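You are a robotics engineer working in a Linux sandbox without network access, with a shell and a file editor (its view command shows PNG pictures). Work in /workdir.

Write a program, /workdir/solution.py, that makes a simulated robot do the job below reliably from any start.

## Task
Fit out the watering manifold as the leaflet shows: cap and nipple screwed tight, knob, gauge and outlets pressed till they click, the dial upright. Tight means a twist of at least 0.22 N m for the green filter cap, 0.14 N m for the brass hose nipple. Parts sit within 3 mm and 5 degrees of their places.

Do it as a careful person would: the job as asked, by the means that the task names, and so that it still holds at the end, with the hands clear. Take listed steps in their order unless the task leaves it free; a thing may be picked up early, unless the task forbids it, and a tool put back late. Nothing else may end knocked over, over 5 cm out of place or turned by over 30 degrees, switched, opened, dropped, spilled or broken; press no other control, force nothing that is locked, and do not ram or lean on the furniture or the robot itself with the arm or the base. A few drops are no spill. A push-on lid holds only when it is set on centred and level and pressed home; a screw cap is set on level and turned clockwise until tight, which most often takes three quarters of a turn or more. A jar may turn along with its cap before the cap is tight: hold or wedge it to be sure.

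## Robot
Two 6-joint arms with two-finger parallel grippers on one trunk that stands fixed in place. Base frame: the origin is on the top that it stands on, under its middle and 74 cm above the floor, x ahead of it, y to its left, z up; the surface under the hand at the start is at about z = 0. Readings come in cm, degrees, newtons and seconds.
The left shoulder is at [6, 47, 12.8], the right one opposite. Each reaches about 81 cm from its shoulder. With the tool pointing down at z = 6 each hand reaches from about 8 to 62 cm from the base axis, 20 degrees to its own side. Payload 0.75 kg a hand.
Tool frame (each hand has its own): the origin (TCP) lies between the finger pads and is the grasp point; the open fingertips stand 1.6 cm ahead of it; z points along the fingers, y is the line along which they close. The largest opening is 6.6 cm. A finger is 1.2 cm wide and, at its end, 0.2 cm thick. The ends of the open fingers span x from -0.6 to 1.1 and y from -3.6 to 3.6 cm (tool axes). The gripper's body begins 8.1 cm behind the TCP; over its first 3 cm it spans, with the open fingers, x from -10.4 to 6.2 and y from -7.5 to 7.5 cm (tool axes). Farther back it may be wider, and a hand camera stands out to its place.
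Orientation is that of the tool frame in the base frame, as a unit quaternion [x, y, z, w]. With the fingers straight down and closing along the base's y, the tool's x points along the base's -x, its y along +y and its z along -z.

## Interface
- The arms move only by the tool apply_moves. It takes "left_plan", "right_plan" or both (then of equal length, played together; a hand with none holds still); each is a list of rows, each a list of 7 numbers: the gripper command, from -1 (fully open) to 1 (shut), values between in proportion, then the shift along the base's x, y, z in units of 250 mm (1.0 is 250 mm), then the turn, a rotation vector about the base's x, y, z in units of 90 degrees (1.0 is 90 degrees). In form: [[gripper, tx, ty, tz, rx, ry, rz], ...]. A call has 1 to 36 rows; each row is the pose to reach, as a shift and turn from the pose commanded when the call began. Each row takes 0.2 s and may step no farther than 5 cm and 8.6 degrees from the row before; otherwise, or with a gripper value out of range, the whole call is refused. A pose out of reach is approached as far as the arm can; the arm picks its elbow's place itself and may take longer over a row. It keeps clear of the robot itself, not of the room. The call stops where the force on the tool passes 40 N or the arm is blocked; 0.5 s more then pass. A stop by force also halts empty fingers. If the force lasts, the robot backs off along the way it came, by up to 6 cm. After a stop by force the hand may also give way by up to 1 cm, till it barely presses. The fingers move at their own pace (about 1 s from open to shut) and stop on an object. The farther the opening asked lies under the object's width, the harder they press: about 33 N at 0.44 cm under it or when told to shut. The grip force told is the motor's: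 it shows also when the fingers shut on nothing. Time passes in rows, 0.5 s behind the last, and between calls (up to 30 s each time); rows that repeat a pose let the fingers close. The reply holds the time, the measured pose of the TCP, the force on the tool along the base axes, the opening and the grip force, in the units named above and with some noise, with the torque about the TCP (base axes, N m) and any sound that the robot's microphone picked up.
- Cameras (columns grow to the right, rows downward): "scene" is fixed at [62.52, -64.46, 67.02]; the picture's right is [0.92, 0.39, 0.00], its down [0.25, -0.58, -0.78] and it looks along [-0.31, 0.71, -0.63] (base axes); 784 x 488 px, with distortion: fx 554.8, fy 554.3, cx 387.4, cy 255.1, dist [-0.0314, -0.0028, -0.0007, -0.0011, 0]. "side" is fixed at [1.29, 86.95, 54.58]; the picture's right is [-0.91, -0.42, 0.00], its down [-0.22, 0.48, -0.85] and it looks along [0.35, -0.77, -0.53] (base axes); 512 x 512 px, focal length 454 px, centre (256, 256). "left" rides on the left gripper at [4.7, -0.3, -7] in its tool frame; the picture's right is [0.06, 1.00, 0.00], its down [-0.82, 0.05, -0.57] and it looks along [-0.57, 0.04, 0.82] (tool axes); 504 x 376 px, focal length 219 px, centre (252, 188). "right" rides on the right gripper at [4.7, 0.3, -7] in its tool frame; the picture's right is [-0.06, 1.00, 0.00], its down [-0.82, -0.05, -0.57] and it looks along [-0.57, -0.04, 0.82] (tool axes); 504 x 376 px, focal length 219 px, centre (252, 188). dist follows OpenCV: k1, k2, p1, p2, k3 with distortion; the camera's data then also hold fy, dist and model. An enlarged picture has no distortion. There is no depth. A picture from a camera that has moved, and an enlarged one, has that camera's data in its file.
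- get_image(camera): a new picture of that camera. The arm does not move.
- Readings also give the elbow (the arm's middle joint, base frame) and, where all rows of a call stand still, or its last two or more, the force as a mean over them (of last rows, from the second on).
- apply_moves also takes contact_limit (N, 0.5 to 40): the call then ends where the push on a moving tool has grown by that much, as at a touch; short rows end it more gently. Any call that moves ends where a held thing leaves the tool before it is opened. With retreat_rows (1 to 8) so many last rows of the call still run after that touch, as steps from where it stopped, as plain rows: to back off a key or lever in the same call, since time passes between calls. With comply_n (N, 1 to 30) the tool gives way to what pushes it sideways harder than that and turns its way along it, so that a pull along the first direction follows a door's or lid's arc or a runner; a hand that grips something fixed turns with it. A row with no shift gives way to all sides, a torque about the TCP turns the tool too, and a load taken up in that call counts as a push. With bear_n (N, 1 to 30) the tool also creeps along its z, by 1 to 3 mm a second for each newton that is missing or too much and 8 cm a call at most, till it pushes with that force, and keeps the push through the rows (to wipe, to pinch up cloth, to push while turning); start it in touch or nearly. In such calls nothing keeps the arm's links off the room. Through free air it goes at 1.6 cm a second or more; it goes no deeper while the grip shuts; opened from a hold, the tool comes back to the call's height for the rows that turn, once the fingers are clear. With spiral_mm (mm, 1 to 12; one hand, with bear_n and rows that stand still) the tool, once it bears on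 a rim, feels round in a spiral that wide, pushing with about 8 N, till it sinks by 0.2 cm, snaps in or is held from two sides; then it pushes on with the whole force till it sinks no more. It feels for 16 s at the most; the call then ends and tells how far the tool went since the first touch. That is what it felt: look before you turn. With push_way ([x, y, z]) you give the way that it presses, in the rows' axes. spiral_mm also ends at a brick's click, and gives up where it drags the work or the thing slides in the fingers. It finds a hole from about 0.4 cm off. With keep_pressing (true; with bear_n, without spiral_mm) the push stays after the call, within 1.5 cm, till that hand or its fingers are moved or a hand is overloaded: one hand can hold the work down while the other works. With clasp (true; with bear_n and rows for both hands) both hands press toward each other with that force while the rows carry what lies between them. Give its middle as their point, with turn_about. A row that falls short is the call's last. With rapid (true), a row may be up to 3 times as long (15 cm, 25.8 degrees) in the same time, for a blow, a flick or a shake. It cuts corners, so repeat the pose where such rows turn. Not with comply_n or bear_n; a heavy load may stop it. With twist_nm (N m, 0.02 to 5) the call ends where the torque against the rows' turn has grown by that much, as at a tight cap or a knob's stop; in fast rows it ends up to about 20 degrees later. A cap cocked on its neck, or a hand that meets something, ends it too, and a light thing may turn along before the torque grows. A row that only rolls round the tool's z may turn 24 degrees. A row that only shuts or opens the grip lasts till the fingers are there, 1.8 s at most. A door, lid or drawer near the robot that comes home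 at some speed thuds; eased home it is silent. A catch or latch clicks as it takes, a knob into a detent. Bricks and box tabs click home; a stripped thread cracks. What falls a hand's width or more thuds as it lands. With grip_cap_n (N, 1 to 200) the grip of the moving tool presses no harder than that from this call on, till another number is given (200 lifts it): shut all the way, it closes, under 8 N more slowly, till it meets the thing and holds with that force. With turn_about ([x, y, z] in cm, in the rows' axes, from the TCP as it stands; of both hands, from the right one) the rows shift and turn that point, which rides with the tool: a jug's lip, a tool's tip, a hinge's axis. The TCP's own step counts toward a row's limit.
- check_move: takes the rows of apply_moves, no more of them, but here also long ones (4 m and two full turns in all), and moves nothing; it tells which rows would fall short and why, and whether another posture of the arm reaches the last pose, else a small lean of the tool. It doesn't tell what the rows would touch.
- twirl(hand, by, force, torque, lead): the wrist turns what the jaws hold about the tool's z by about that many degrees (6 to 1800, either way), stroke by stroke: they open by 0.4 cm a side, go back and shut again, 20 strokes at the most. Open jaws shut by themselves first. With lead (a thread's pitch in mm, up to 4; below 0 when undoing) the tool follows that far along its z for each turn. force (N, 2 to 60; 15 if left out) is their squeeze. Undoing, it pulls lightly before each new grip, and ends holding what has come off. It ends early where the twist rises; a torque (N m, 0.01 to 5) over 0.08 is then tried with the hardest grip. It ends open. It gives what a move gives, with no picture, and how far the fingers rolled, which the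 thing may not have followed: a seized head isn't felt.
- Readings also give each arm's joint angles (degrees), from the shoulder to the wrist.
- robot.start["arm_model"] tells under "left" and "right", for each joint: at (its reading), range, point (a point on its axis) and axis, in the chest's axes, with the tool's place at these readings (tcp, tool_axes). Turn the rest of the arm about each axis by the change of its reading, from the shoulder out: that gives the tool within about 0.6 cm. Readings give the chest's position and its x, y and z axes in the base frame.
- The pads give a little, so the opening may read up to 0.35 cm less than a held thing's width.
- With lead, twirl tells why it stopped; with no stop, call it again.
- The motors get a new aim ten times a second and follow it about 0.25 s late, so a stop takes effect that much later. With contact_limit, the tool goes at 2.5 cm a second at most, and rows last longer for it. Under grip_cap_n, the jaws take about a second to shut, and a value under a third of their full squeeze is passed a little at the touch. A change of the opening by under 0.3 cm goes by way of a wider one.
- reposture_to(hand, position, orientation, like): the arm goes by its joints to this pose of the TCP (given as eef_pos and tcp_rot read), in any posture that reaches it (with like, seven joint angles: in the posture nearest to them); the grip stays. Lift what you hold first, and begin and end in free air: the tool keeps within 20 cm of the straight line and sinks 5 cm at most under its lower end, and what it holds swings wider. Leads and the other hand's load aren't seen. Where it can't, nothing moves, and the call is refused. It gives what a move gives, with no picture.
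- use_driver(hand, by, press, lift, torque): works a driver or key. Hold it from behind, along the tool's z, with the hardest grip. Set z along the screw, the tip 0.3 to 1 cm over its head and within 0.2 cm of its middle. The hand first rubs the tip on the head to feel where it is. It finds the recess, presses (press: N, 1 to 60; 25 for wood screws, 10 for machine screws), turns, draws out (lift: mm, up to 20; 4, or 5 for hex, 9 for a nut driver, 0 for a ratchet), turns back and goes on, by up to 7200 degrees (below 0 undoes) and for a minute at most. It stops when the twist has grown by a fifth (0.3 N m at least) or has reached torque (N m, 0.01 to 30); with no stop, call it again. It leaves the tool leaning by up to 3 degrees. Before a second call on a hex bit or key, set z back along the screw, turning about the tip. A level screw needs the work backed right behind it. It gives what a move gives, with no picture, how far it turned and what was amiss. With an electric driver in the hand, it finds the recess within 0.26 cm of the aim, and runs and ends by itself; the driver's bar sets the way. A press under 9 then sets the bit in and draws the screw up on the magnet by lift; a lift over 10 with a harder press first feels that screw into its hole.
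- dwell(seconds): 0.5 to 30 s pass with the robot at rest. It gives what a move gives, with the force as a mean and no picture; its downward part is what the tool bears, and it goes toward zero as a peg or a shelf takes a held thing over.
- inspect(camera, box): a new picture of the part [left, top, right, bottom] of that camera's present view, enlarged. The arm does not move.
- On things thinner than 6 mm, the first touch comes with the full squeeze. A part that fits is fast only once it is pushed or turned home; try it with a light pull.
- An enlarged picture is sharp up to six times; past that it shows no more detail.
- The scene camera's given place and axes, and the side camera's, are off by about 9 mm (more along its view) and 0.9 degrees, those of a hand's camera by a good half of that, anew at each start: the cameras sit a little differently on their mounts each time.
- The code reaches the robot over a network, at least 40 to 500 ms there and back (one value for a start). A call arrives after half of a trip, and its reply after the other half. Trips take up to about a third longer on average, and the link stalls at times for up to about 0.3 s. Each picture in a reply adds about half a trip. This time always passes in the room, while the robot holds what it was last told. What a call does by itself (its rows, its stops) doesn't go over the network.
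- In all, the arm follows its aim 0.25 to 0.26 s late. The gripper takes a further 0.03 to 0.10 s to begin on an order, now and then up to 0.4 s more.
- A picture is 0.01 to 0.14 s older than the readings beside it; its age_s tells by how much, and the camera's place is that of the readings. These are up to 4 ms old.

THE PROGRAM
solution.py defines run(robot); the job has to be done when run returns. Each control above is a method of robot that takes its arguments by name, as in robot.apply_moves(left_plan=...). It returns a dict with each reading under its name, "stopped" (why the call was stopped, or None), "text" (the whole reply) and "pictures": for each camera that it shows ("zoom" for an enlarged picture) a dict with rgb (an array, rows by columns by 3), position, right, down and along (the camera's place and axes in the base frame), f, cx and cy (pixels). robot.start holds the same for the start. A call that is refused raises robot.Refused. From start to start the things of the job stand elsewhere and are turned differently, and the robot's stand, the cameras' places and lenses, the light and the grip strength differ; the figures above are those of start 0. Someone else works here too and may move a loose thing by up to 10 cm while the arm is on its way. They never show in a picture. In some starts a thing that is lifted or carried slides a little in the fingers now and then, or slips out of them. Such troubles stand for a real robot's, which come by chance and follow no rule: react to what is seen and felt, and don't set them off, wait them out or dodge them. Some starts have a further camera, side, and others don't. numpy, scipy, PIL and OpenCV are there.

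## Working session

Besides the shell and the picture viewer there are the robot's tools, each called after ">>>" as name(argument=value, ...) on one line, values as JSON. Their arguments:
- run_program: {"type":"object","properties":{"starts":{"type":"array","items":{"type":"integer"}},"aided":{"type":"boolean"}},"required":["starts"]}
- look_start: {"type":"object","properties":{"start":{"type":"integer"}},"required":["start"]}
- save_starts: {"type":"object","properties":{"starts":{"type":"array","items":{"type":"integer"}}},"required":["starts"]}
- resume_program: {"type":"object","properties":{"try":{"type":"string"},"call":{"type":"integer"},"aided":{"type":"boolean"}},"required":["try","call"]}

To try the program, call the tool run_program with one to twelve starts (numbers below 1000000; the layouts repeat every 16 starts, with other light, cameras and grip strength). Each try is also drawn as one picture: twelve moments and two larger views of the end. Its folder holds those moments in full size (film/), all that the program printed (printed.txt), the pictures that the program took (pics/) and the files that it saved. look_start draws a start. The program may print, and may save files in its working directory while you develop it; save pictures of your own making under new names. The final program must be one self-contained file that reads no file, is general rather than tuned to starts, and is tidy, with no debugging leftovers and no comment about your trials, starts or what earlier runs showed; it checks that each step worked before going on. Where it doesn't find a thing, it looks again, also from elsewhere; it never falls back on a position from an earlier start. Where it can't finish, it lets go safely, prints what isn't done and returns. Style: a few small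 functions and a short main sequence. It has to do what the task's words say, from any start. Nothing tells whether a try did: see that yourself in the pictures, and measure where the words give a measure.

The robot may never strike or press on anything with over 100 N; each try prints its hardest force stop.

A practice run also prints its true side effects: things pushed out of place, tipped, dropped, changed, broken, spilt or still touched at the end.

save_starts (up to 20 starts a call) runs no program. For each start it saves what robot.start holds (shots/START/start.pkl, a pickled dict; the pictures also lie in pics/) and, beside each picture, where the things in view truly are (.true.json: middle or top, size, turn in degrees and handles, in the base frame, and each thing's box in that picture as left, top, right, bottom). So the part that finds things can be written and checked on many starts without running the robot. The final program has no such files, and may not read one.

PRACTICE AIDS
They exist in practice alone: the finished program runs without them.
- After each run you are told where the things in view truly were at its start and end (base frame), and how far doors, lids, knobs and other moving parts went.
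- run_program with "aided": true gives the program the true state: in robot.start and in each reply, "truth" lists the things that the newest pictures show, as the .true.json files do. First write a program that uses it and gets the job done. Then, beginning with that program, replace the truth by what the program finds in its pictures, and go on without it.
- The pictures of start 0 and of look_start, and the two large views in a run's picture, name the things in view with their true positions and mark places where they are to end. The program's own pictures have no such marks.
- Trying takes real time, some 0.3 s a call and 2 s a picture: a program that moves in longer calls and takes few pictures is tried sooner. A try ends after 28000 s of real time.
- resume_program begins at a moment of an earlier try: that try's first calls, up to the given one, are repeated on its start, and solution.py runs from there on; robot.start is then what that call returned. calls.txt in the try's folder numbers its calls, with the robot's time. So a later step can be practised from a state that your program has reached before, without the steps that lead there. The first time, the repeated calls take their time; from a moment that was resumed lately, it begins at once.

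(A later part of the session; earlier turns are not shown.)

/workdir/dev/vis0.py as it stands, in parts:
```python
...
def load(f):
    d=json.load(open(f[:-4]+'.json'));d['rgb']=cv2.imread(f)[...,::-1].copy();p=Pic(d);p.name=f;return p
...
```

```bash
cd /workdir; grep -v '  found\|manifold 0.[5-9]\|   held 0.[6-9]. 0...  \|  at \[' runs/020_start13/say.txt | cut -c1-150 | sed -n 105,330p | grep -v '^$' | awk '!(/no way was found/ && c++>2)' | grep -v 'miss .* -1\.[0-9]*\]' | head -135
```

```text
  miss [-0.17 -0.08 -0.44] [0.04 0.02 0.04]
  bear4 0.61 0 T[36.5, 26.2] tilt 0 yaw -86.0 z[5.2, 9.4]
  in 0.61 0 T[36.5, 26.2] tilt 0 yaw -86.0 z[5.2, 9.4]
  twirl 491.0 7 [] [36.08 26.21  7.11] T[36.5, 26.2] tilt 0 yaw 146.0 z[4.9, 9.1]
  twirl 540.0 4 [] [35.12 26.45  7.16] T[36.5, 26.2] tilt 0 yaw -38.0 z[4.6, 8.8]
  twirl 86.0 3 ['stopped: the twist at the wrist rose to the torque asked for'] [35.92 26.5   7.5 ] T[36.5, 26.2] tilt 0 yaw -77.0 z[4.6, 8.8]
  twirl 37.0 1 ['stopped: the grip shut on nothing'] [37.54 26.33  8.04] T[36.5, 26.2] tilt 0 yaw -78.0 z[4.6, 8.8]
  twirl 0.0 0 ['stopped: the jaws are shut, and hold nothing'] [37.53 26.34  8.02] T[36.5, 26.2] tilt 0 yaw -78.0 z[4.6, 8.8]
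  twirl 0.0 0 ['stopped: the jaws are shut, and hold nothing'] [37.52 26.33  8.02] T[36.5, 26.2] tilt 0 yaw -78.0 z[4.6, 8.8]
  twirl 0.0 0 ['stopped: the jaws are shut, and hold nothing'] [37.52 26.33  8.02] T[36.5, 26.2] tilt 0 yaw -78.0 z[4.6, 8.8]
  twirl 0.0 0 ['stopped: the jaws are shut, and hold nothing'] [37.52 26.33  8.02] T[36.5, 26.2] tilt 0 yaw -78.0 z[4.6, 8.8]
TROUBLE the nipple did not get tight call 493
== nipple call 495 t 1536.3
 study nipple right share 0.32 [ 26.   -49.14  -0.72] axis [0.22 0.36 0.91] T[36.5, 26.2] tilt 0 yaw -78.0 z[4.6, 8.8]
TROUBLE the nipple was not where it had been seen call 538
== nipple call 540 t 1641.3
 study nipple left share 0.82 [36.06 26.41  0.56] axis [-0.05 -0.06  1.  ] T[36.5, 26.2] tilt 0 yaw -78.0 z[4.6, 8.8]
 pick left [285.   0.] share 0.41 [-0.21  0.48 -0.16] call 586 t 1718.2
TROUBLE the nipple had been moved call 586
== nipple call 588 t 1721.2
 study nipple left share 0.76 [36.03 26.51  0.78] axis [-0.01 -0.    1.  ] T[36.5, 26.2] tilt 0 yaw -78.0 z[4.6, 8.8]
 pick left [75.  0.] share 0.69 [-0.14 -0.37 -0.17] call 595 t 1766.6
  width 2.93 T[36.5, 26.2] tilt 0 yaw -78.0 z[4.6, 8.8]
   STOP stopped in row 4 (left hand): the force on the tool passed its limit at 46 N (the readings are from after the stop); the commanded pose is now
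TROUBLE the left arm was stopped: stopped in row 4 (left hand): the force on the tool passed its limit at 46 N (the readings are from after the stop);
   STOP stopped in row 4 (left hand): the force on the tool passed its limit at 46 N (the readings are from after the stop); the commanded pose is now
   STOP stopped in row 2 (left hand): the force on the tool changed by as much as was asked; the commanded pose now lies on the row's line, as far alo
== nipple call 606 t 1782.4
 study nipple left share 0.61 [35.86 26.28  0.74] axis [0.01 0.06 1.  ] T[36.5, 26.2] tilt 0 yaw -78.0 z[4.6, 8.8]
 pick left [300.   0.] share 0.45 [ 0.49 -1.09  0.02] call 653 t 1887.9
TROUBLE the nipple had been moved call 653
== nipple call 655 t 1891.0
 study nipple left share 0.73 [35.94 26.3   0.61] axis [-0.    0.08  1.  ] T[36.5, 26.2] tilt 0 yaw -78.0 z[4.6, 8.8]
 pick left [75.  0.] share 0.69 [-0.03 -0.17 -0.16] call 662 t 1908.4
  width 2.95 T[36.5, 26.2] tilt 0 yaw -78.0 z[4.6, 8.8]
   STOP stopped in row 4 (left hand): the force on the tool passed its limit at 64 N (the readings are from after the stop); the commanded pose is now
TROUBLE the left arm was stopped: stopped in row 4 (left hand): the force on the tool passed its limit at 64 N (the readings are from after the stop);
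   STOP stopped in row 4 (left hand): the force on the tool passed its limit at 52 N (the readings are from after the stop); the commanded pose is now
   STOP stopped in row 2 (left hand): the force on the tool changed by as much as was asked; the commanded pose now lies on the row's line, as far alo
== nipple call 673 t 1924.3
 study nipple left share 0.72 [36.06 26.46  0.4 ] axis [-0.1  -0.17  0.98] T[36.5, 26.2] tilt 0 yaw -78.0 z[4.6, 8.8]
 plan direct inf relay inf 0
TROUBLE no way was found to take a nipple call 717
== nipple call 719 t 2027.1
 study nipple left share 0.66 [36.06 26.53  0.65] axis [-0.04 -0.11  0.99] T[36.5, 26.2] tilt 0 yaw -78.0 z[4.6, 8.8]
 plan direct inf relay 2.3 50
 pick left [255.  10.] share 0.54 [0.06 0.09 0.04] call 726 t 2044.9
  width 2.94 T[36.5, 26.2] tilt 0 yaw -78.0 z[4.6, 8.8]
   STOP stopped in row 4 (left hand): the force on the tool passed its limit at 63 N (the readings are from after the stop); the commanded pose is now
TROUBLE the left arm was stopped: stopped in row 4 (left hand): the force on the tool passed its limit at 63 N (the readings are from after the stop);
   STOP stopped in row 4 (left hand): the force on the tool passed its limit at 46 N (the readings are from after the stop); the commanded pose is now
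   STOP stopped in row 3 (left hand): the force on the tool changed by as much as was asked; the commanded pose now lies on the row's line, as far alo
== nipple call 736 t 2059.8
 study nipple left share 0.89 [36.03 26.41  0.62] axis [ 0.01 -0.03  1.  ] T[36.5, 26.2] tilt 0 yaw -78.0 z[4.6, 8.8]
 pick left [285.   0.] share 0.52 [-0.14  0.42 -0.21] call 783 t 2140.3
  width 2.9 T[36.5, 26.2] tilt 0 yaw -78.0 z[4.6, 8.8]
   STOP stopped in row 4 (left hand): the force on the tool passed its limit at 46 N (the readings are from after the stop); the commanded pose is now
TROUBLE the left arm was stopped: stopped in row 4 (left hand): the force on the tool passed its limit at 46 N (the readings are from after the stop);
   STOP stopped in row 4 (left hand): the force on the tool passed its limit at 47 N (the readings are from after the stop); the commanded pose is now
   STOP stopped in row 2 (left hand): the force on the tool changed by as much as was asked; the commanded pose now lies on the row's line, as far alo
== nipple call 793 t 2155.5
 study nipple right share 0.36 [ 28.99 -41.14   4.57] axis [-0.78  0.01 -0.63] T[36.5, 26.2] tilt 0 yaw -78.0 z[4.6, 8.8]
TROUBLE the nipple was not where it had been seen call 836
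== knob call 838 t 2254.6
 study knob left share 0.68 [46.   26.4  -0.08] axis [-0.   -0.03  1.  ] T[46.5, 26.0] tilt 0 yaw -17.0 z[0.0, 3.3]
 pick left [ 0. 10.] share 0.60 [-0.05 -0.06 -0.14] call 884 t 2335.2
  width 2.83 T[46.6, 26.0] tilt 0 yaw -17.0 z[0.0, 3.3]
  miss [ 0.28 -0.3   0.1 ] [ 0.1  -0.04 -0.14]
  miss [ 0.02  0.08 -0.09] [-0.06 -0.    0.1 ]
  bear4 0.62 0 T[36.5, 21.3] tilt 1 yaw -61.0 z[4.9, 8.3]
  in 0.62 0 T[36.5, 21.3] tilt 1 yaw -61.0 z[4.9, 8.3]
  press 8 -0.08 1 T[36.5, 21.2] tilt 0 yaw -61.0 z[4.2, 7.5]
  seated? share 0.74 [-0.02  0.05  0.05] T[36.5, 21.2] tilt 0 yaw -61.0 z[4.2, 7.5]
== gauge call 906 t 2360.4
 study gauge left share 0.94 [18.15 37.63 -0.05] axis [-0.   -0.02  1.  ] T[18.8, 37.7] tilt 0 yaw 19.0 z[0.0, 3.9]
dial 1.9636811880471756 109.54086729791784
 pick left [330.   0.] share 0.96 [-0.07  0.05 -0.07] call 913 t 2377.8
  width 3.87 T[18.9, 37.8] tilt 3 yaw 19.0 z[-0.1, 4.0]
   held 0.95 0.95 SLID [2.6  0.13 3.34] [-0.03 -0.11  0.01] w 3.87 T[36.6, 9.6] tilt 4 yaw -90.0 z[8.2, 12.5]
dial 2.0136940172996205 3.327658828725454
   held 0.91 0.92 SLID [ 1.94 -0.19  3.39] [ 0.02 -0.14 -0.06] w 3.87 T[36.8, 9.2] tilt 1 yaw -90.0 z[7.6, 11.5]
dial 2.013931922454451 3.864744270470645
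   held 0.99 0.99 SLID [-2.09 -0.54  1.03] [-0.01  0.16 -0.08] w 3.87 T[36.6, 9.5] tilt 2 yaw -90.0 z[8.3, 12.4]
dial 1.9591276027968008 1.0628765831735905
TROUBLE the gauge sat too badly in the fingers call 923
   held 1.00 0.61  [ 0.06 -0.1   0.03] [-0.01 -0.01  0.01] w 3.87 T[22.3, 0.4] tilt 3 yaw 48.0 z[5.2, 9.4]
dial 1.9746713719208489 -0.058324194856567146
 set down [22.  0.  0.] [0. 0. 1.]
== gauge call 932 t 2412.0
 study gauge left share 0.92 [22.03 -0.21 -0.11] axis [-0.   -0.01  1.  ] T[22.2, -0.2] tilt 0 yaw 49.0 z[0.0, 3.9]
dial 1.9742354535391584 140.08357738542105
 pick left [75. 10.] share 0.95 [-0.06 -0.16 -0.04] call 939 t 2433.3
  width 3.85 T[22.4, -0.3] tilt 1 yaw 49.0 z[0.0, 3.9]
dial 1.956700764791558 -1.5037695059093465
   held 0.95 0.96 SLID [-1.73  0.5  -2.63] [0.02 0.1  0.06] w 3.85 T[36.7, 9.1] tilt 2 yaw -89.0 z[6.7, 10.8]
dial 1.9946955896556129 -1.7936337707176833
  miss [-1.39  1.5  -0.89] [-0.22  0.41 -0.87]
   held 0.98 0.97 SLID [-0.3   0.02 -1.58] [ 0.  0. -0.] w 3.85 T[36.6, 9.5] tilt 1 yaw -90.0 z[5.9, 9.8]
dial 1.990742785875231 -1.6225952821364018
  miss [-0.06 -0.15 -0.  ] [-0.07  0.02  0.08]
  bear4 0.61 1 T[36.5, 9.4] tilt 1 yaw -90.0 z[4.8, 8.8]
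  in 0.61 1 T[36.5, 9.4] tilt 1 yaw -90.0 z[4.8, 8.8]
  press 8 -0.11 2 T[36.5, 9.4] tilt 0 yaw -90.0 z[4.2, 8.1]
  seated? share 0.89 [ 0.12  0.04 -0.11] T[36.5, 9.4] tilt 0 yaw -90.0 z[4.2, 8.1]
dial 1.9900321099474254 0.6810584260125054
  dial off [ 1.1  -1.09  0.76]
== plug call 962 t 2465.7
 study plug right share 0.69 [ 34.68 -35.74  -0.02] axis [0.01 0.03 1.  ] T[34.6, -36.0] tilt 0 yaw -157.0 z[0.0, 3.0]
 pick right [ 0. 10.] share 0.97 [-0.05  0.03 -0.08] call 970 t 2485.9
  width 1.45 T[34.6, -36.2] tilt 0 yaw -157.0 z[0.0, 3.0]
  miss [ 0.21 -0.13  0.39] [-0.22  0.22 -0.43]
  miss [-0.13  0.2  -0.21] [-0.12 -0.05  0.02]
  miss [-0.16  0.1  -0.18] [ 0.05 -0.02 -0.09]
  bear4 -0.05 3 T[39.5, 0.6] tilt 0 yaw -111.0 z[4.2, 7.2]
  in -0.05 3 T[39.5, 0.6] tilt 0 yaw -111.0 z[4.2, 7.2]
  seated? share 0.99 [-0.05  0.04 -0.02] T[39.5, 0.6] tilt 0 yaw -111.0 z[4.2, 7.2]
== plug call 1001 t 2527.7
 study plug right share 0.95 [ 48.13 -31.06  -0.09] axis [-0.01  0.    1.  ] T[48.0, -31.5] tilt 0 yaw 40.0 z[0.0, 3.0]
 pick right [ 0. 10.] share 0.97 [-0.07 -0.03 -0.11] call 1008 t 2545.4
  width 1.44 T[48.0, -31.6] tilt 0 yaw 40.0 z[0.0, 3.0]
  miss [-0.24  0.24  0.6 ] [-0.35  0.21 -0.89]
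   held 0.89 0.90 SLID [-0.1   6.33  3.69] [0.12 0.02 0.13] w 1.44 T[33.5, -3.6] tilt 1 yaw 40.0 z[5.8, 8.9]
  miss [-0.56 -6.3   3.88] [ 0.03 -0.    0.28]
  miss [-0.05 -0.08  0.16] [0.05 0.03 0.09]
  bear4 0.12 3 T[33.4, -3.6] tilt 6 yaw 44.0 z[4.4, 7.7]
  in 0.12 3 T[33.4, -3.6] tilt 6 yaw 44.0 z[4.4, 7.7]
  press 8 -0.22 4 T[33.5, -3.6] tilt 3 yaw 43.0 z[4.2, 7.3]
  seated? share 0.80 [-0.04  0.08 -0.06] T[33.5, -3.6] tilt 0 yaw 43.0 z[4.2, 7.2]
== dripper call 1036 t 2581.1
 study dripper left share 0.86 [31.39 -1.8   0.69] axis [-0.02 -0.01  1.  ] T[31.5, -2.0] tilt 0 yaw 156.0 z[0.8, 4.9]
 plan direct inf relay inf 0
TROUBLE no way was found to take a dripper call 1041
== dripper call 1043 t 2599.7
 study dripper right share 0.87 [31.28 -1.69  0.77] axis [-0. -0.  1.] T[31.5, -2.0] tilt 0 yaw 156.0 z[0.8, 4.9]
 plan direct inf relay inf 0
```

```bash
cd /workdir; for s in 12 6; do awk '/== cap/,/== knob/' runs/011_start$s/say.txt | grep -v 'measure\|held\|settle\|check' | sed 's/the commanded pose.*//' | cut -c1-210 | head -26; done; python3 - <<'EOF'
import pickle
L=pickle.load(open('/workdir/runs/020_start13/log.pkl','rb'))
for i,(n,k,r,p) in enumerate(L):
    if n=='twirl' and r['strokes']>0: print(i,r['left_joint angles'],r['left_force'],r['left_moment'],r['left_width'],r['left_finger_force'],r['time_s'])
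print(max(r.get('left_finger_force',0) for n,k,r,p in L))
EOF
```

```text
== cap left 0.6 [0. 0.] call 104 180.5
grip 4.53 23.5 T[16.3, 19.7] tilt 0 yaw -96.0 z[0.0, 4.0]
[ 0.01 -0.03  1.69]
[ 0.02 -0.04  0.35] t209 F[0.22, -1.2, 4.49] M[0.41, 0.26, -0.01] w4.53 [] T[31.5, 10.4] tilt 0 yaw -90.0 z[6.3, 10.3]
stroke 209 [ 0.03 -0.07  0.23] t213 F[-5.1, 6.2, 5.2] M[-0.39, -0.08, 0.04] w4.52 [] T[31.5, 10.4] tilt 0 yaw 61.0 z[6.2, 10.2]
regrip [ 0.04  0.05 -0.41] [-0.    0.09 -0.43] [-0.96  0.66]
stroke 488 [-0.1   0.04 -0.73] t226 F[1.4, -4.2, 7.9] M[0.43, 0.04, 0.04] w4.58 [] T[31.5, 10.4] tilt 0 yaw 140.0 z[6.0, 10.0]
regrip [-0.08  0.11 -0.85] [-0.02  0.08 -0.93] [-1.98  2.21]
stroke 752 [-0.04  0.05 -1.33] t240 F[3.3, -4.0, 9.9] M[0.38, 0.14, 0.15] w4.61 [] T[31.5, 10.4] tilt 0 yaw -127.0 z[5.9, 9.9]
regrip [-0.12  0.17 -1.77] [ 0.01  0.11 -1.87] [-2.63  3.27]
  more 762 t249 F[-3.0, 3.8, 0.0] M[-0.66, -0.68, 0.18] w4.74 [] T[31.5, 10.4] tilt 0 yaw -146.0 z[5.9, 9.9]
  more 769 t250 F[-2.6, 5.5, -4.4] M[-0.29, -0.53, 0.06] w4.69 [] T[31.5, 10.4] tilt 0 yaw -159.0 z[5.9, 9.9]
  more 775 t251 F[1.2, 2.6, -4.6] M[0.03, -0.14, 0.14] w4.67 [] T[31.5, 10.4] tilt 0 yaw -171.0 z[5.9, 9.9]
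  more 779 t252 F[4.1, -1.1, 0.3] M[0.26, 0.05, 0.39] w4.65 [] T[31.5, 10.4] tilt 0 yaw -180.0 z[5.8, 9.9]
  more 785 t254 F[3.7, -0.9, 1.0] M[0.14, -0.15, 0.39] w4.60 [] T[31.5, 10.4] tilt 0 yaw 170.0 z[5.8, 9.8]
  more 792 t255 F[7.5, -4.4, 0.0] M[0.11, -0.16, 0.28] w4.58 [] T[31.5, 10.4] tilt 0 yaw 166.0 z[5.8, 9.8]
  more 797 t256 F[6.1, -4.9, 0.8] M[0.18, -0.14, 0.48] w4.58 [] T[31.5, 10.4] tilt 0 yaw 165.0 z[5.8, 9.8]
  more 802 t257 F[5.7, -3.5, -2.6] M[-0.12, -0.34, 0.61] w4.58 [] T[31.5, 10.4] tilt 0 yaw 163.0 z[5.8, 9.8]
t261 F[0.6, -0.7, -4.6] M[-0.13, -0.02, 0.0] w5.53 []

== nipple left 2.4 [75.  0.] call 144 260.9
grip 2.73 24.1 T[49.1, 34.4] tilt 0 yaw 136.0 z[0.0, 4.2]
[-0.   -0.05  0.49] t294 F[0.21, -0.89, 2.98] M[0.3, 0.16, 0.0] w2.74 [] T[31.5, 21.2] tilt 0 yaw 60.0 z[5.2, 9.4]
stroke 181 [ 0.13 -0.06  0.38] t298 F[-6.8, 4.7, 6.8] M[0.0, -0.15, 0.06] w2.77 [] T[31.5, 21.2] tilt 0 yaw -122.0 z[5.1, 9.3]
regrip [ 0.18 -0.26 -0.02] [-0.01 -0.22 -0.11] [-2.75  0.31]
stroke 445 [ 0.22 -0.04 -0.36] t311 F[0.5, -3.7, 5.2] M[0.21, 0.09, 0.1] w2.74 [] T[31.5, 21.2] tilt 0 yaw -33.0 z[4.9, 9.1]
== cap left 2.2 [15.  0.] call 108 161.7
grip 4.47 33.3 T[41.0, 8.9] tilt 0 yaw -69.0 z[0.8, 4.8]
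[-0.    0.07  2.  ]
[ 0.03 -0.11  0.45] t192 F[5.04, -7.0, 2.16] M[0.48, 0.11, 0.01] w4.46 [] T[36.5, 5.4] tilt 0 yaw -93.0 z[6.3, 10.3]
stroke 195 [ 0.   -0.12  0.21] t196 F[-3.1, 3.0, 7.0] M[-0.35, 0.39, 0.03] w4.43 [] T[36.5, 5.4] tilt 0 yaw 71.0 z[6.2, 10.2]
regrip [-0.04  0.18 -0.9 ] [ 0.    0.13 -0.9 ] [-0.21 -0.  ]
stroke 474 [-0.17  0.03 -1.15] t208 F[4.9, -6.6, 9.0] M[0.09, 0.24, 0.07] w4.57 [] T[36.5, 5.4] tilt 0 yaw 152.0 z[6.0, 10.0]
regrip [-0.19  0.23 -1.57] [ 0.06  0.26 -1.65] [-1.02  1.57]
  more 553 t217 F[0.6, -1.3, 0.2] M[0.23, 0.02, 0.08] w4.56 [] T[36.5, 5.4] tilt 0 yaw 80.0 z[6.0, 10.0]
  more 559 t218 F[1.3, -0.8, 0.2] M[0.29, 0.03, 0.07] w4.56 [] T[36.5, 5.4] tilt 0 yaw 74.0 z[6.0, 10.0]
  more 565 t219 F[-1.2, 0.5, 0.1] M[0.09, -0.08, 0.05] w4.56 [] T[36.5, 5.4] tilt 0 yaw 68.0 z[6.0, 10.0]
  more 571 t220 F[0.1, 0.0, 0.6] M[0.05, -0.13, 0.12] w4.56 [] T[36.5, 5.4] tilt 0 yaw 63.0 z[6.0, 10.0]
  more 576 t221 F[5.0, -5.9, 3.8] M[0.33, 0.02, 0.24] w4.56 [] T[36.5, 5.4] tilt 0 yaw 58.0 z[6.0, 10.0]
  more 582 t222 F[2.5, -3.5, 1.4] M[0.32, 0.0, 0.21] w4.56 [] T[36.5, 5.4] tilt 0 yaw 52.0 z[6.0, 10.0]
  more 589 t223 F[-1.7, 2.1, -0.2] M[-0.09, -0.31, 0.18] w4.56 [] T[36.5, 5.4] tilt 0 yaw 46.0 z[6.0, 10.0]
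  more 595 t224 F[0.2, -0.4, -0.2] M[-0.06, -0.26, 0.12] w4.56 [] T[36.5, 5.4] tilt 0 yaw 39.0 z[6.0, 10.0]
  more 601 t225 F[2.1, -4.7, 2.6] M[0.17, -0.09, 0.11] w4.56 [] T[36.5, 5.4] tilt 0 yaw 33.0 z[6.0, 10.0]
  more 606 t226 F[1.5, -2.2, 1.0] M[0.38, -0.21, 0.28] w4.56 [] T[36.5, 5.4] tilt 0 yaw 28.0 z[6.0, 10.0]
  more 613 t227 F[-0.7, -0.6, 0.5] M[0.16, -0.09, 0.19] w4.56 [] T[36.5, 5.4] tilt 0 yaw 22.0 z[6.0, 10.0]
  more 619 t228 F[-0.8, 0.3, 0.1] M[-0.07, -0.32, 0.1] w4.56 [] T[36.5, 5.4] tilt 0 yaw 16.0 z[6.0, 10.0]
  more 625 t229 F[-3.4, 1.4, 0.3] M[-0.02, -0.42, 0.2] w4.56 [] T[36.5, 5.4] tilt 0 yaw 10.0 z[6.0, 10.0]
  more 631 t230 F[-0.5, 0.6, -0.1] M[0.0, -0.37, 0.23] w4.56 [] T[36.5, 5.4] tilt 0 yaw 4.0 z[6.0, 10.0]
t233 F[0.8, -0.9, -4.2] M[-0.18, -0.11, 0.01] w5.56 []

== nipple left 1.7 [0. 0.] call 152 233.0
grip 2.78 32.8 T[17.8, 27.4] tilt 0 yaw 81.0 z[0.0, 4.2]
243 [48.2, 19.4, 0.0, 89.8, -3.1, 68.4, -175.2] [-1.5, 2.0, 1.5] [-0.12, 0.02, 0.02] 6.59 0.1 568.6
244 [48.3, 20.2, 0.0, 88.2, -3.8, 70.5, -153.1] [-4.8, 5.0, -0.6] [-0.2, -0.11, 0.01] 6.59 0.1 632.5
245 [49.1, 21.5, 0.0, 85.0, -4.5, 72.8, -151.0] [-1.8, 1.1, 1.7] [0.08, -0.03, 0.01] 6.59 0.2 723.0
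246 [48.6, 21.2, 0.0, 83.1, -3.2, 73.8, 8.4] [1.6, -3.2, 4.0] [0.12, 0.22, 0.02] 0.0 25.1 772.7
485 [36.5, 9.3, 0.0, 109.5, -3.3, 59.7, -151.7] [0.5, -0.6, 0.5] [0.14, 0.17, 0.07] 6.59 0.0 1372.9
486 [37.0, 7.5, 0.0, 111.8, -3.1, 58.8, -154.2] [4.1, -3.2, 0.9] [0.13, 0.2, 0.03] 6.58 0.1 1452.9
487 [36.4, 8.6, 0.0, 109.6, -3.4, 60.6, -75.9] [-0.5, 0.5, -1.6] [-0.11, -0.08, -0.02] 6.56 0.0 1498.2
488 [35.2, 9.7, 0.0, 107.0, -3.5, 60.6, -149.7] [0.4, -0.2, 1.2] [-0.07, -0.11, -0.02] 0.02 25.8 1525.4
33.7
```

```bash
cd /workdir; grep -v '  found\|manifold 0.[6-9]\|   held 0.[6-9]. 0...  \|  at \[\|^dial\|  miss\|  in [-0-9]' runs/020_start2/say.txt | cut -c1-140 | grep -v '^$' | awk '/== cap/{p=1} p' | awk '/== nipple/{n++} /== knob/{n=0} n<3' | awk '/== gauge/{g++} /== plug/{g=0} g<6' | awk '/== dripper/{d++} /== mister/{d=0} d<5' | awk '/== mister/{m++} m<5 || m==10'
```

```text
== cap call 134 t 291.7
 study cap left share 0.70 [21.1  18.49 -0.17] axis [ 0.01 -0.01  1.  ] T[21.2, 18.5] tilt 0 yaw 9.0 z[0.0, 4.0]
 pick left [0. 0.] share 0.79 [-0.04 -0.07 -0.04] call 141 t 310.1
  width 4.54 T[21.2, 18.6] tilt 0 yaw 9.0 z[0.0, 4.0]
  bear4 0.45 0 T[36.5, 15.4] tilt 0 yaw 9.0 z[6.3, 10.3]
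  twirl 612.0 5 [] [36.56 15.36  9.49] T[36.5, 15.4] tilt 0 yaw 117.0 z[6.0, 10.0]
  twirl 236.0 4 [] [36.76 15.3   8.42] T[36.5, 15.4] tilt 0 yaw -116.0 z[5.8, 9.8]
  twirl 253.0 4 [] [36.77 15.36  8.94] T[36.5, 15.4] tilt 0 yaw 5.0 z[5.7, 9.7]
  twirl 7.0 2 ['stopped: the twist at the wrist rose to the torque asked for'] [36.93 15.11  9.59] T[36.5, 15.4] tilt 0 yaw 0.0 z[5.7, 9.7]
  seated? share 0.79 [-0.01 -0.01 -0.12] T[36.5, 15.4] tilt 0 yaw 0.0 z[5.7, 9.7]
== nipple call 168 t 580.2
 study nipple left share 0.81 [40.27 28.83  1.24] axis [0.2  0.85 0.49] T[40.8, 30.4] tilt 61 yaw -29.0 z[-0.5, 5.0]
 plan direct inf relay inf 0
TROUBLE no way was found to take a nipple call 172
== nipple call 174 t 622.8
 study nipple left share 0.69 [40.29 28.79  1.31] axis [0.2  0.85 0.48] T[40.8, 30.4] tilt 61 yaw -29.0 z[-0.5, 5.0]
 plan direct inf relay inf 0
TROUBLE no way was found to take a nipple call 178
== knob call 228 t 797.9
 study knob left share 0.61 [58.46 44.26  0.15] axis [ 0.01 -0.02  1.  ] T[58.8, 43.9] tilt 0 yaw -81.0 z[0.0, 3.3]
 pick left [ 0. 10.] share 0.64 [ 0.13 -0.07 -0.04] call 235 t 842.3
  width 2.83 T[58.8, 43.9] tilt 0 yaw -81.0 z[0.0, 3.3]
  bear4 0.83 0 T[36.5, 21.4] tilt 1 yaw -155.0 z[5.2, 8.5]
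  press 8 -0.13 1 T[36.5, 21.2] tilt 1 yaw -156.0 z[4.2, 7.5]
  seated? share 0.63 [-0.05  0.11  0.08] T[36.5, 21.2] tilt 0 yaw -156.0 z[4.2, 7.5]
== gauge call 255 t 872.6
 study gauge left share 0.80 [44.92 13.83 -0.09] axis [-0.  0.  1.] T[44.9, 13.7] tilt 0 yaw 19.0 z[0.0, 3.9]
 pick left [30.  0.] share 0.88 [ 0.04 -0.02  0.09] call 262 t 895.1
  width 3.79 T[45.0, 13.6] tilt 0 yaw 19.0 z[0.0, 3.9]
   held 0.71 0.71 SLID [ -1.27 -13.92  -2.25] [-1.17  0.1   0.55] w 3.79 T[36.3, 9.8] tilt 2 yaw -91.0 z[6.4, 10.4]
   held 0.58 0.63  [-0.25 -0.12 -0.07] [ 0.02  0.04 -0.07] w 3.79 T[36.1, 10.3] tilt 13 yaw -89.0 z[6.4, 11.4]
  bear4 0.11 1 T[36.1, 10.3] tilt 13 yaw -89.0 z[4.8, 9.7]
  press 8 -0.85 1 T[36.3, 10.5] tilt 13 yaw -89.0 z[3.8, 8.8]
  press 11 -0.85 1 T[36.3, 10.5] tilt 13 yaw -89.0 z[3.8, 8.8]
  press 15 -0.86 1 T[36.4, 10.5] tilt 13 yaw -89.0 z[3.8, 8.8]
  press 20 -0.85 1 T[36.4, 10.5] tilt 13 yaw -89.0 z[3.8, 8.7]
  press 25 -0.90 1 T[36.5, 10.5] tilt 15 yaw -89.0 z[3.8, 8.8]
  seated? share 0.26 [ 0.03 -0.06  0.17] T[36.4, 10.9] tilt 6 yaw -88.0 z[3.9, 8.3]
TROUBLE the gauge is not on its seat call 294
== gauge call 296 t 953.4
 study gauge left share 0.88 [36.35 10.85  4.11] axis [-0.    0.1   0.99] T[36.4, 10.9] tilt 6 yaw -88.0 z[3.9, 8.3]
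 pick left [90. 10.] share 0.69 [ 0.07  0.34 -0.04] call 303 t 972.8
  width 3.84 T[36.5, 10.9] tilt 6 yaw -88.0 z[3.9, 8.3]
   held 0.48 0.50 SLID [-3.26  3.88  3.18] [-1.    0.38  0.41] w 3.84 T[36.7, 8.9] tilt 31 yaw -93.0 z[9.2, 14.6]
TROUBLE the dial could not be read call 312
   held 0.39 0.40 SLID [0.82 2.08 1.93] [-0.63 -0.26 -0.76] w 3.84 T[16.4, 6.2] tilt 31 yaw -178.0 z[3.3, 8.7]
   STOP stopped in row 13 (left hand): the force on the tool changed by as much as was asked; the commanded pose now lies on the row's line,
== gauge call 320 t 1006.0
 study gauge right share 0.49 [38.47 -0.64  6.97] axis [-0.7   0.01 -0.71] T[16.0, 7.4] tilt 51 yaw 148.0 z[-1.7, 4.6]
TROUBLE the gauge was not where it had been seen call 363
== gauge call 365 t 1119.0
 study gauge right share 0.52 [57.26 -4.95  2.68] axis [-1.   -0.01  0.03] T[16.0, 7.4] tilt 51 yaw 148.0 z[-1.7, 4.6]
TROUBLE the gauge was not where it had been seen call 409
== gauge call 411 t 1241.9
 study gauge left share 0.44 [54.23  1.04  3.06] axis [ 0.45 -0.    0.89] T[16.0, 7.4] tilt 51 yaw 148.0 z[-1.7, 4.6]
TROUBLE the gauge was not where it had been seen call 454
== plug call 684 t 1944.0
 study plug right share 0.82 [24.59 -6.97 -0.02] axis [ 0.   -0.01  1.  ] T[24.6, -7.2] tilt 0 yaw 123.0 z[0.0, 3.0]
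 pick left [330.  10.] share 0.99 [ 0.06 -0.27 -0.16] call 731 t 2037.7
  width 1.44 T[24.6, -7.2] tilt 1 yaw 123.0 z[0.0, 3.0]
  bear4 -0.01 1 T[39.5, 0.7] tilt 1 yaw 139.0 z[4.3, 7.3]
  press 8 -0.11 2 T[39.5, 0.6] tilt 1 yaw 139.0 z[4.2, 7.2]
  seated? share 0.99 [ 0.08  0.05 -0.06] T[39.5, 0.6] tilt 0 yaw 139.0 z[4.2, 7.2]
== plug call 753 t 2070.3
 study plug left share 0.73 [22.45 -1.24 -0.22] axis [-0.01 -0.01  1.  ] T[22.4, -1.2] tilt 0 yaw -33.0 z[0.0, 3.0]
 pick right [ 0. 10.] share 0.99 [-0.13  0.25 -0.04] call 761 t 2095.8
  width 1.45 T[22.4, -1.4] tilt 1 yaw -34.0 z[0.0, 3.0]
  bear4 0.22 2 T[33.5, -3.6] tilt 0 yaw -33.0 z[4.5, 7.5]
  press 8 -0.06 3 T[33.5, -3.6] tilt 0 yaw -33.0 z[4.2, 7.2]
  seated? share 0.88 [-0.03  0.05 -0.07] T[33.5, -3.6] tilt 0 yaw -33.0 z[4.2, 7.2]
== dripper call 781 t 2122.4
 study dripper right share 0.84 [47.55 -1.07 -0.13] axis [-0.02  0.01  1.  ] T[47.5, -1.2] tilt 0 yaw 32.0 z[0.0, 4.1]
 pick right [45. 20.] share 0.87 [-0.04 -0.05  0.07] call 788 t 2143.8
  width 1.76 T[47.6, -1.3] tilt 1 yaw 34.0 z[0.0, 4.1]
   manifold 0.48 [ 0.04  0.01 -0.02]
   manifold 0.45 [-0.04  0.05  0.05]
  bear4 0.09 3 T[33.5, 4.8] tilt 1 yaw 4.0 z[4.3, 8.4]
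  press 8 0.03 4 T[33.5, 4.8] tilt 1 yaw 4.0 z[4.2, 8.3]
   manifold 0.45 [0.02 0.05 0.02]
  seated? share 0.41 [-0.09 -0.08 -0.98] T[33.5, 4.8] tilt 0 yaw 4.0 z[4.2, 8.3]
TROUBLE the dripper is not on its seat call 813
== dripper call 815 t 2190.1
 study dripper left share 0.73 [33.51  4.94  4.19] axis [-0.01 -0.01  1.  ] T[33.5, 4.8] tilt 0 yaw 4.0 z[4.2, 8.3]
 pick left [ 0. 10.] share 0.87 [-0.07 -0.07  0.16] call 823 t 2211.6
  width 1.72 T[33.5, 4.8] tilt 0 yaw 4.0 z[4.2, 8.3]
  press 8 0.15 4 T[33.5, 4.8] tilt 0 yaw 4.0 z[4.2, 8.3]
  press 11 0.15 4 T[33.5, 4.8] tilt 0 yaw 4.0 z[4.2, 8.3]
  press 15 0.15 4 T[33.5, 4.8] tilt 0 yaw 4.0 z[4.2, 8.3]
  press 20 0.14 4 T[33.5, 4.8] tilt 0 yaw 4.0 z[4.2, 8.3]
  press 25 0.12 4 T[33.5, 4.8] tilt 0 yaw 4.0 z[4.2, 8.3]
   manifold 0.58 [-0.01 -0.04  0.02]
  seated? share 0.41 [ 0.   -0.02 -1.43] T[33.5, 4.8] tilt 0 yaw 4.0 z[4.2, 8.3]
TROUBLE the dripper is not on its seat call 835
== dripper call 837 t 2236.8
 study dripper left share 0.84 [33.55  4.85  4.12] axis [-0.01  0.    1.  ] T[33.5, 4.8] tilt 0 yaw 4.0 z[4.2, 8.3]
 pick left [ 0. 10.] share 0.88 [-0.08  0.02  0.18] call 844 t 2253.1
  width 1.75 T[33.5, 4.8] tilt 0 yaw 4.0 z[4.2, 8.3]
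  press 8 0.09 4 T[33.5, 4.8] tilt 0 yaw 4.0 z[4.2, 8.3]
  press 11 0.09 4 T[33.5, 4.8] tilt 0 yaw 5.0 z[4.2, 8.3]
  press 15 0.09 4 T[33.5, 4.8] tilt 0 yaw 5.0 z[4.2, 8.3]
  press 20 0.07 4 T[33.5, 4.8] tilt 0 yaw 5.0 z[4.2, 8.3]
  press 25 -0.02 4 T[33.5, 4.8] tilt 0 yaw 5.0 z[4.2, 8.3]
   manifold 0.53 [-0.   -0.04  0.04]
  seated? share 0.41 [-0.09 -0.08 -1.5 ] T[33.5, 4.8] tilt 0 yaw 5.0 z[4.2, 8.3]
TROUBLE the dripper is not on its seat call 856
== dripper call 858 t 2277.7
 study dripper left share 0.84 [33.59  4.9   4.11] axis [-0.01 -0.01  1.  ] T[33.5, 4.8] tilt 0 yaw 5.0 z[4.2, 8.3]
 pick left [ 0. 10.] share 0.86 [-0.15 -0.04  0.23] call 865 t 2290.9
  width 1.72 T[33.5, 4.8] tilt 0 yaw 5.0 z[4.2, 8.3]
  press 8 0.13 4 T[33.5, 4.8] tilt 0 yaw 6.0 z[4.2, 8.3]
  press 11 0.13 4 T[33.5, 4.8] tilt 0 yaw 6.0 z[4.2, 8.3]
  press 15 0.12 4 T[33.5, 4.8] tilt 0 yaw 6.0 z[4.2, 8.3]
  press 20 0.11 4 T[33.5, 4.8] tilt 0 yaw 6.0 z[4.2, 8.3]
  press 25 -0.02 4 T[33.5, 4.8] tilt 0 yaw 7.0 z[4.2, 8.3]
   manifold 0.55 [ 0.   -0.06  0.05]
  seated? share 0.36 [-0.12  0.01 -1.54] T[33.5, 4.8] tilt 0 yaw 7.0 z[4.2, 8.3]
TROUBLE the dripper is not on its seat call 879
== mister call 1027 t 2606.5
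 study mister right share 0.76 [ 40.93 -25.61   0.61] axis [0.01 0.   1.  ] T[41.0, -25.8] tilt 0 yaw -88.0 z[0.6, 7.7]
 pick right [15. 20.] share 0.82 [ 0.06 -0.03 -0.2 ] call 1034 t 2626.6
  width 1.45 T[41.0, -25.8] tilt 0 yaw -88.0 z[0.6, 7.7]
  bear4 0.06 7 T[39.5, 4.7] tilt 1 yaw -43.0 z[4.3, 11.4]
  press 8 -0.08 8 T[39.5, 4.8] tilt 0 yaw -43.0 z[4.2, 11.3]
  seated? share 0.66 [-0.16 -0.14 -0.09] T[39.5, 4.8] tilt 0 yaw -43.0 z[4.2, 11.3]
== mister call 1056 t 2660.5
 study mister right share 0.82 [ 45.64 -20.16   0.57] axis [0. 0. 1.] T[45.7, -20.3] tilt 0 yaw -89.0 z[0.6, 7.7]
 pick right [ 0. 10.] share 0.84 [-0.02 -0.02 -0.08] call 1063 t 2678.4
  width 1.46 T[45.7, -20.4] tilt 1 yaw -89.0 z[0.6, 7.7]
  bear4 0.04 9 T[39.5, -3.6] tilt 0 yaw -89.0 z[4.2, 11.3]
  seated? share 0.76 [-0.19  0.02 -0.05] T[39.5, -3.6] tilt 0 yaw -89.0 z[4.2, 11.3]
== mister call 1083 t 2706.7
 study mister right share 0.75 [ 45.33 -25.97   0.64] axis [ 0. -0.  1.] T[45.4, -26.1] tilt 0 yaw -90.0 z[0.6, 7.7]
 pick right [ 0. 10.] share 0.86 [-0.03  0.01 -0.08] call 1090 t 2724.9
  width 1.45 T[45.4, -26.3] tilt 1 yaw -90.0 z[0.6, 7.7]
   manifold 0.41 [ 0.1   0.24 -1.13]
   held 0.60 0.60 SLID [ 0.24 22.24  1.22] [ 2.05  0.03 -0.85] w 1.4 T[39.3, -8.3] tilt 17 yaw -11.0 z[4.5, 11.8]
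   manifold 0.33 [ 0.23  0.14 -1.06]
TROUBLE the manifold was not where it had been call 1107
   held 0.78 0.78 SLID [ 1.31 -4.71  0.56] [-0.63 -0.1   0.46] w 1.4 T[19.2, 3.8] tilt 6 yaw -41.0 z[4.8, 12.1]
 set down [19.  4.  0.] [0. 0. 1.]
== mister call 1118 t 2776.5
 study mister left share 0.65 [19.34  3.94 -0.05] axis [-0.01  0.    1.  ] T[19.3, 4.0] tilt 0 yaw -40.0 z[0.0, 7.1]
 pick right [ 0. 10.] share 0.89 [-0.05  0.23  0.03] call 1127 t 2833.6
  width 1.45 T[19.3, 4.0] tilt 1 yaw -40.0 z[0.0, 7.1]
   manifold 0.32 [ 0.04  0.22 -1.45]
TROUBLE the manifold was not where it had been call 1137
 set down [19.  4.  0.] [0. 0. 1.]
== mister call 1313 t 3327.1
 study mister right share 0.32 [18.43  8.02  0.87] axis [-0.3  -0.59  0.75] T[19.7, 0.5] tilt 90 yaw 7.0 z[-0.3, 1.9]
TROUBLE the mister was not where it had been seen call 1317
```

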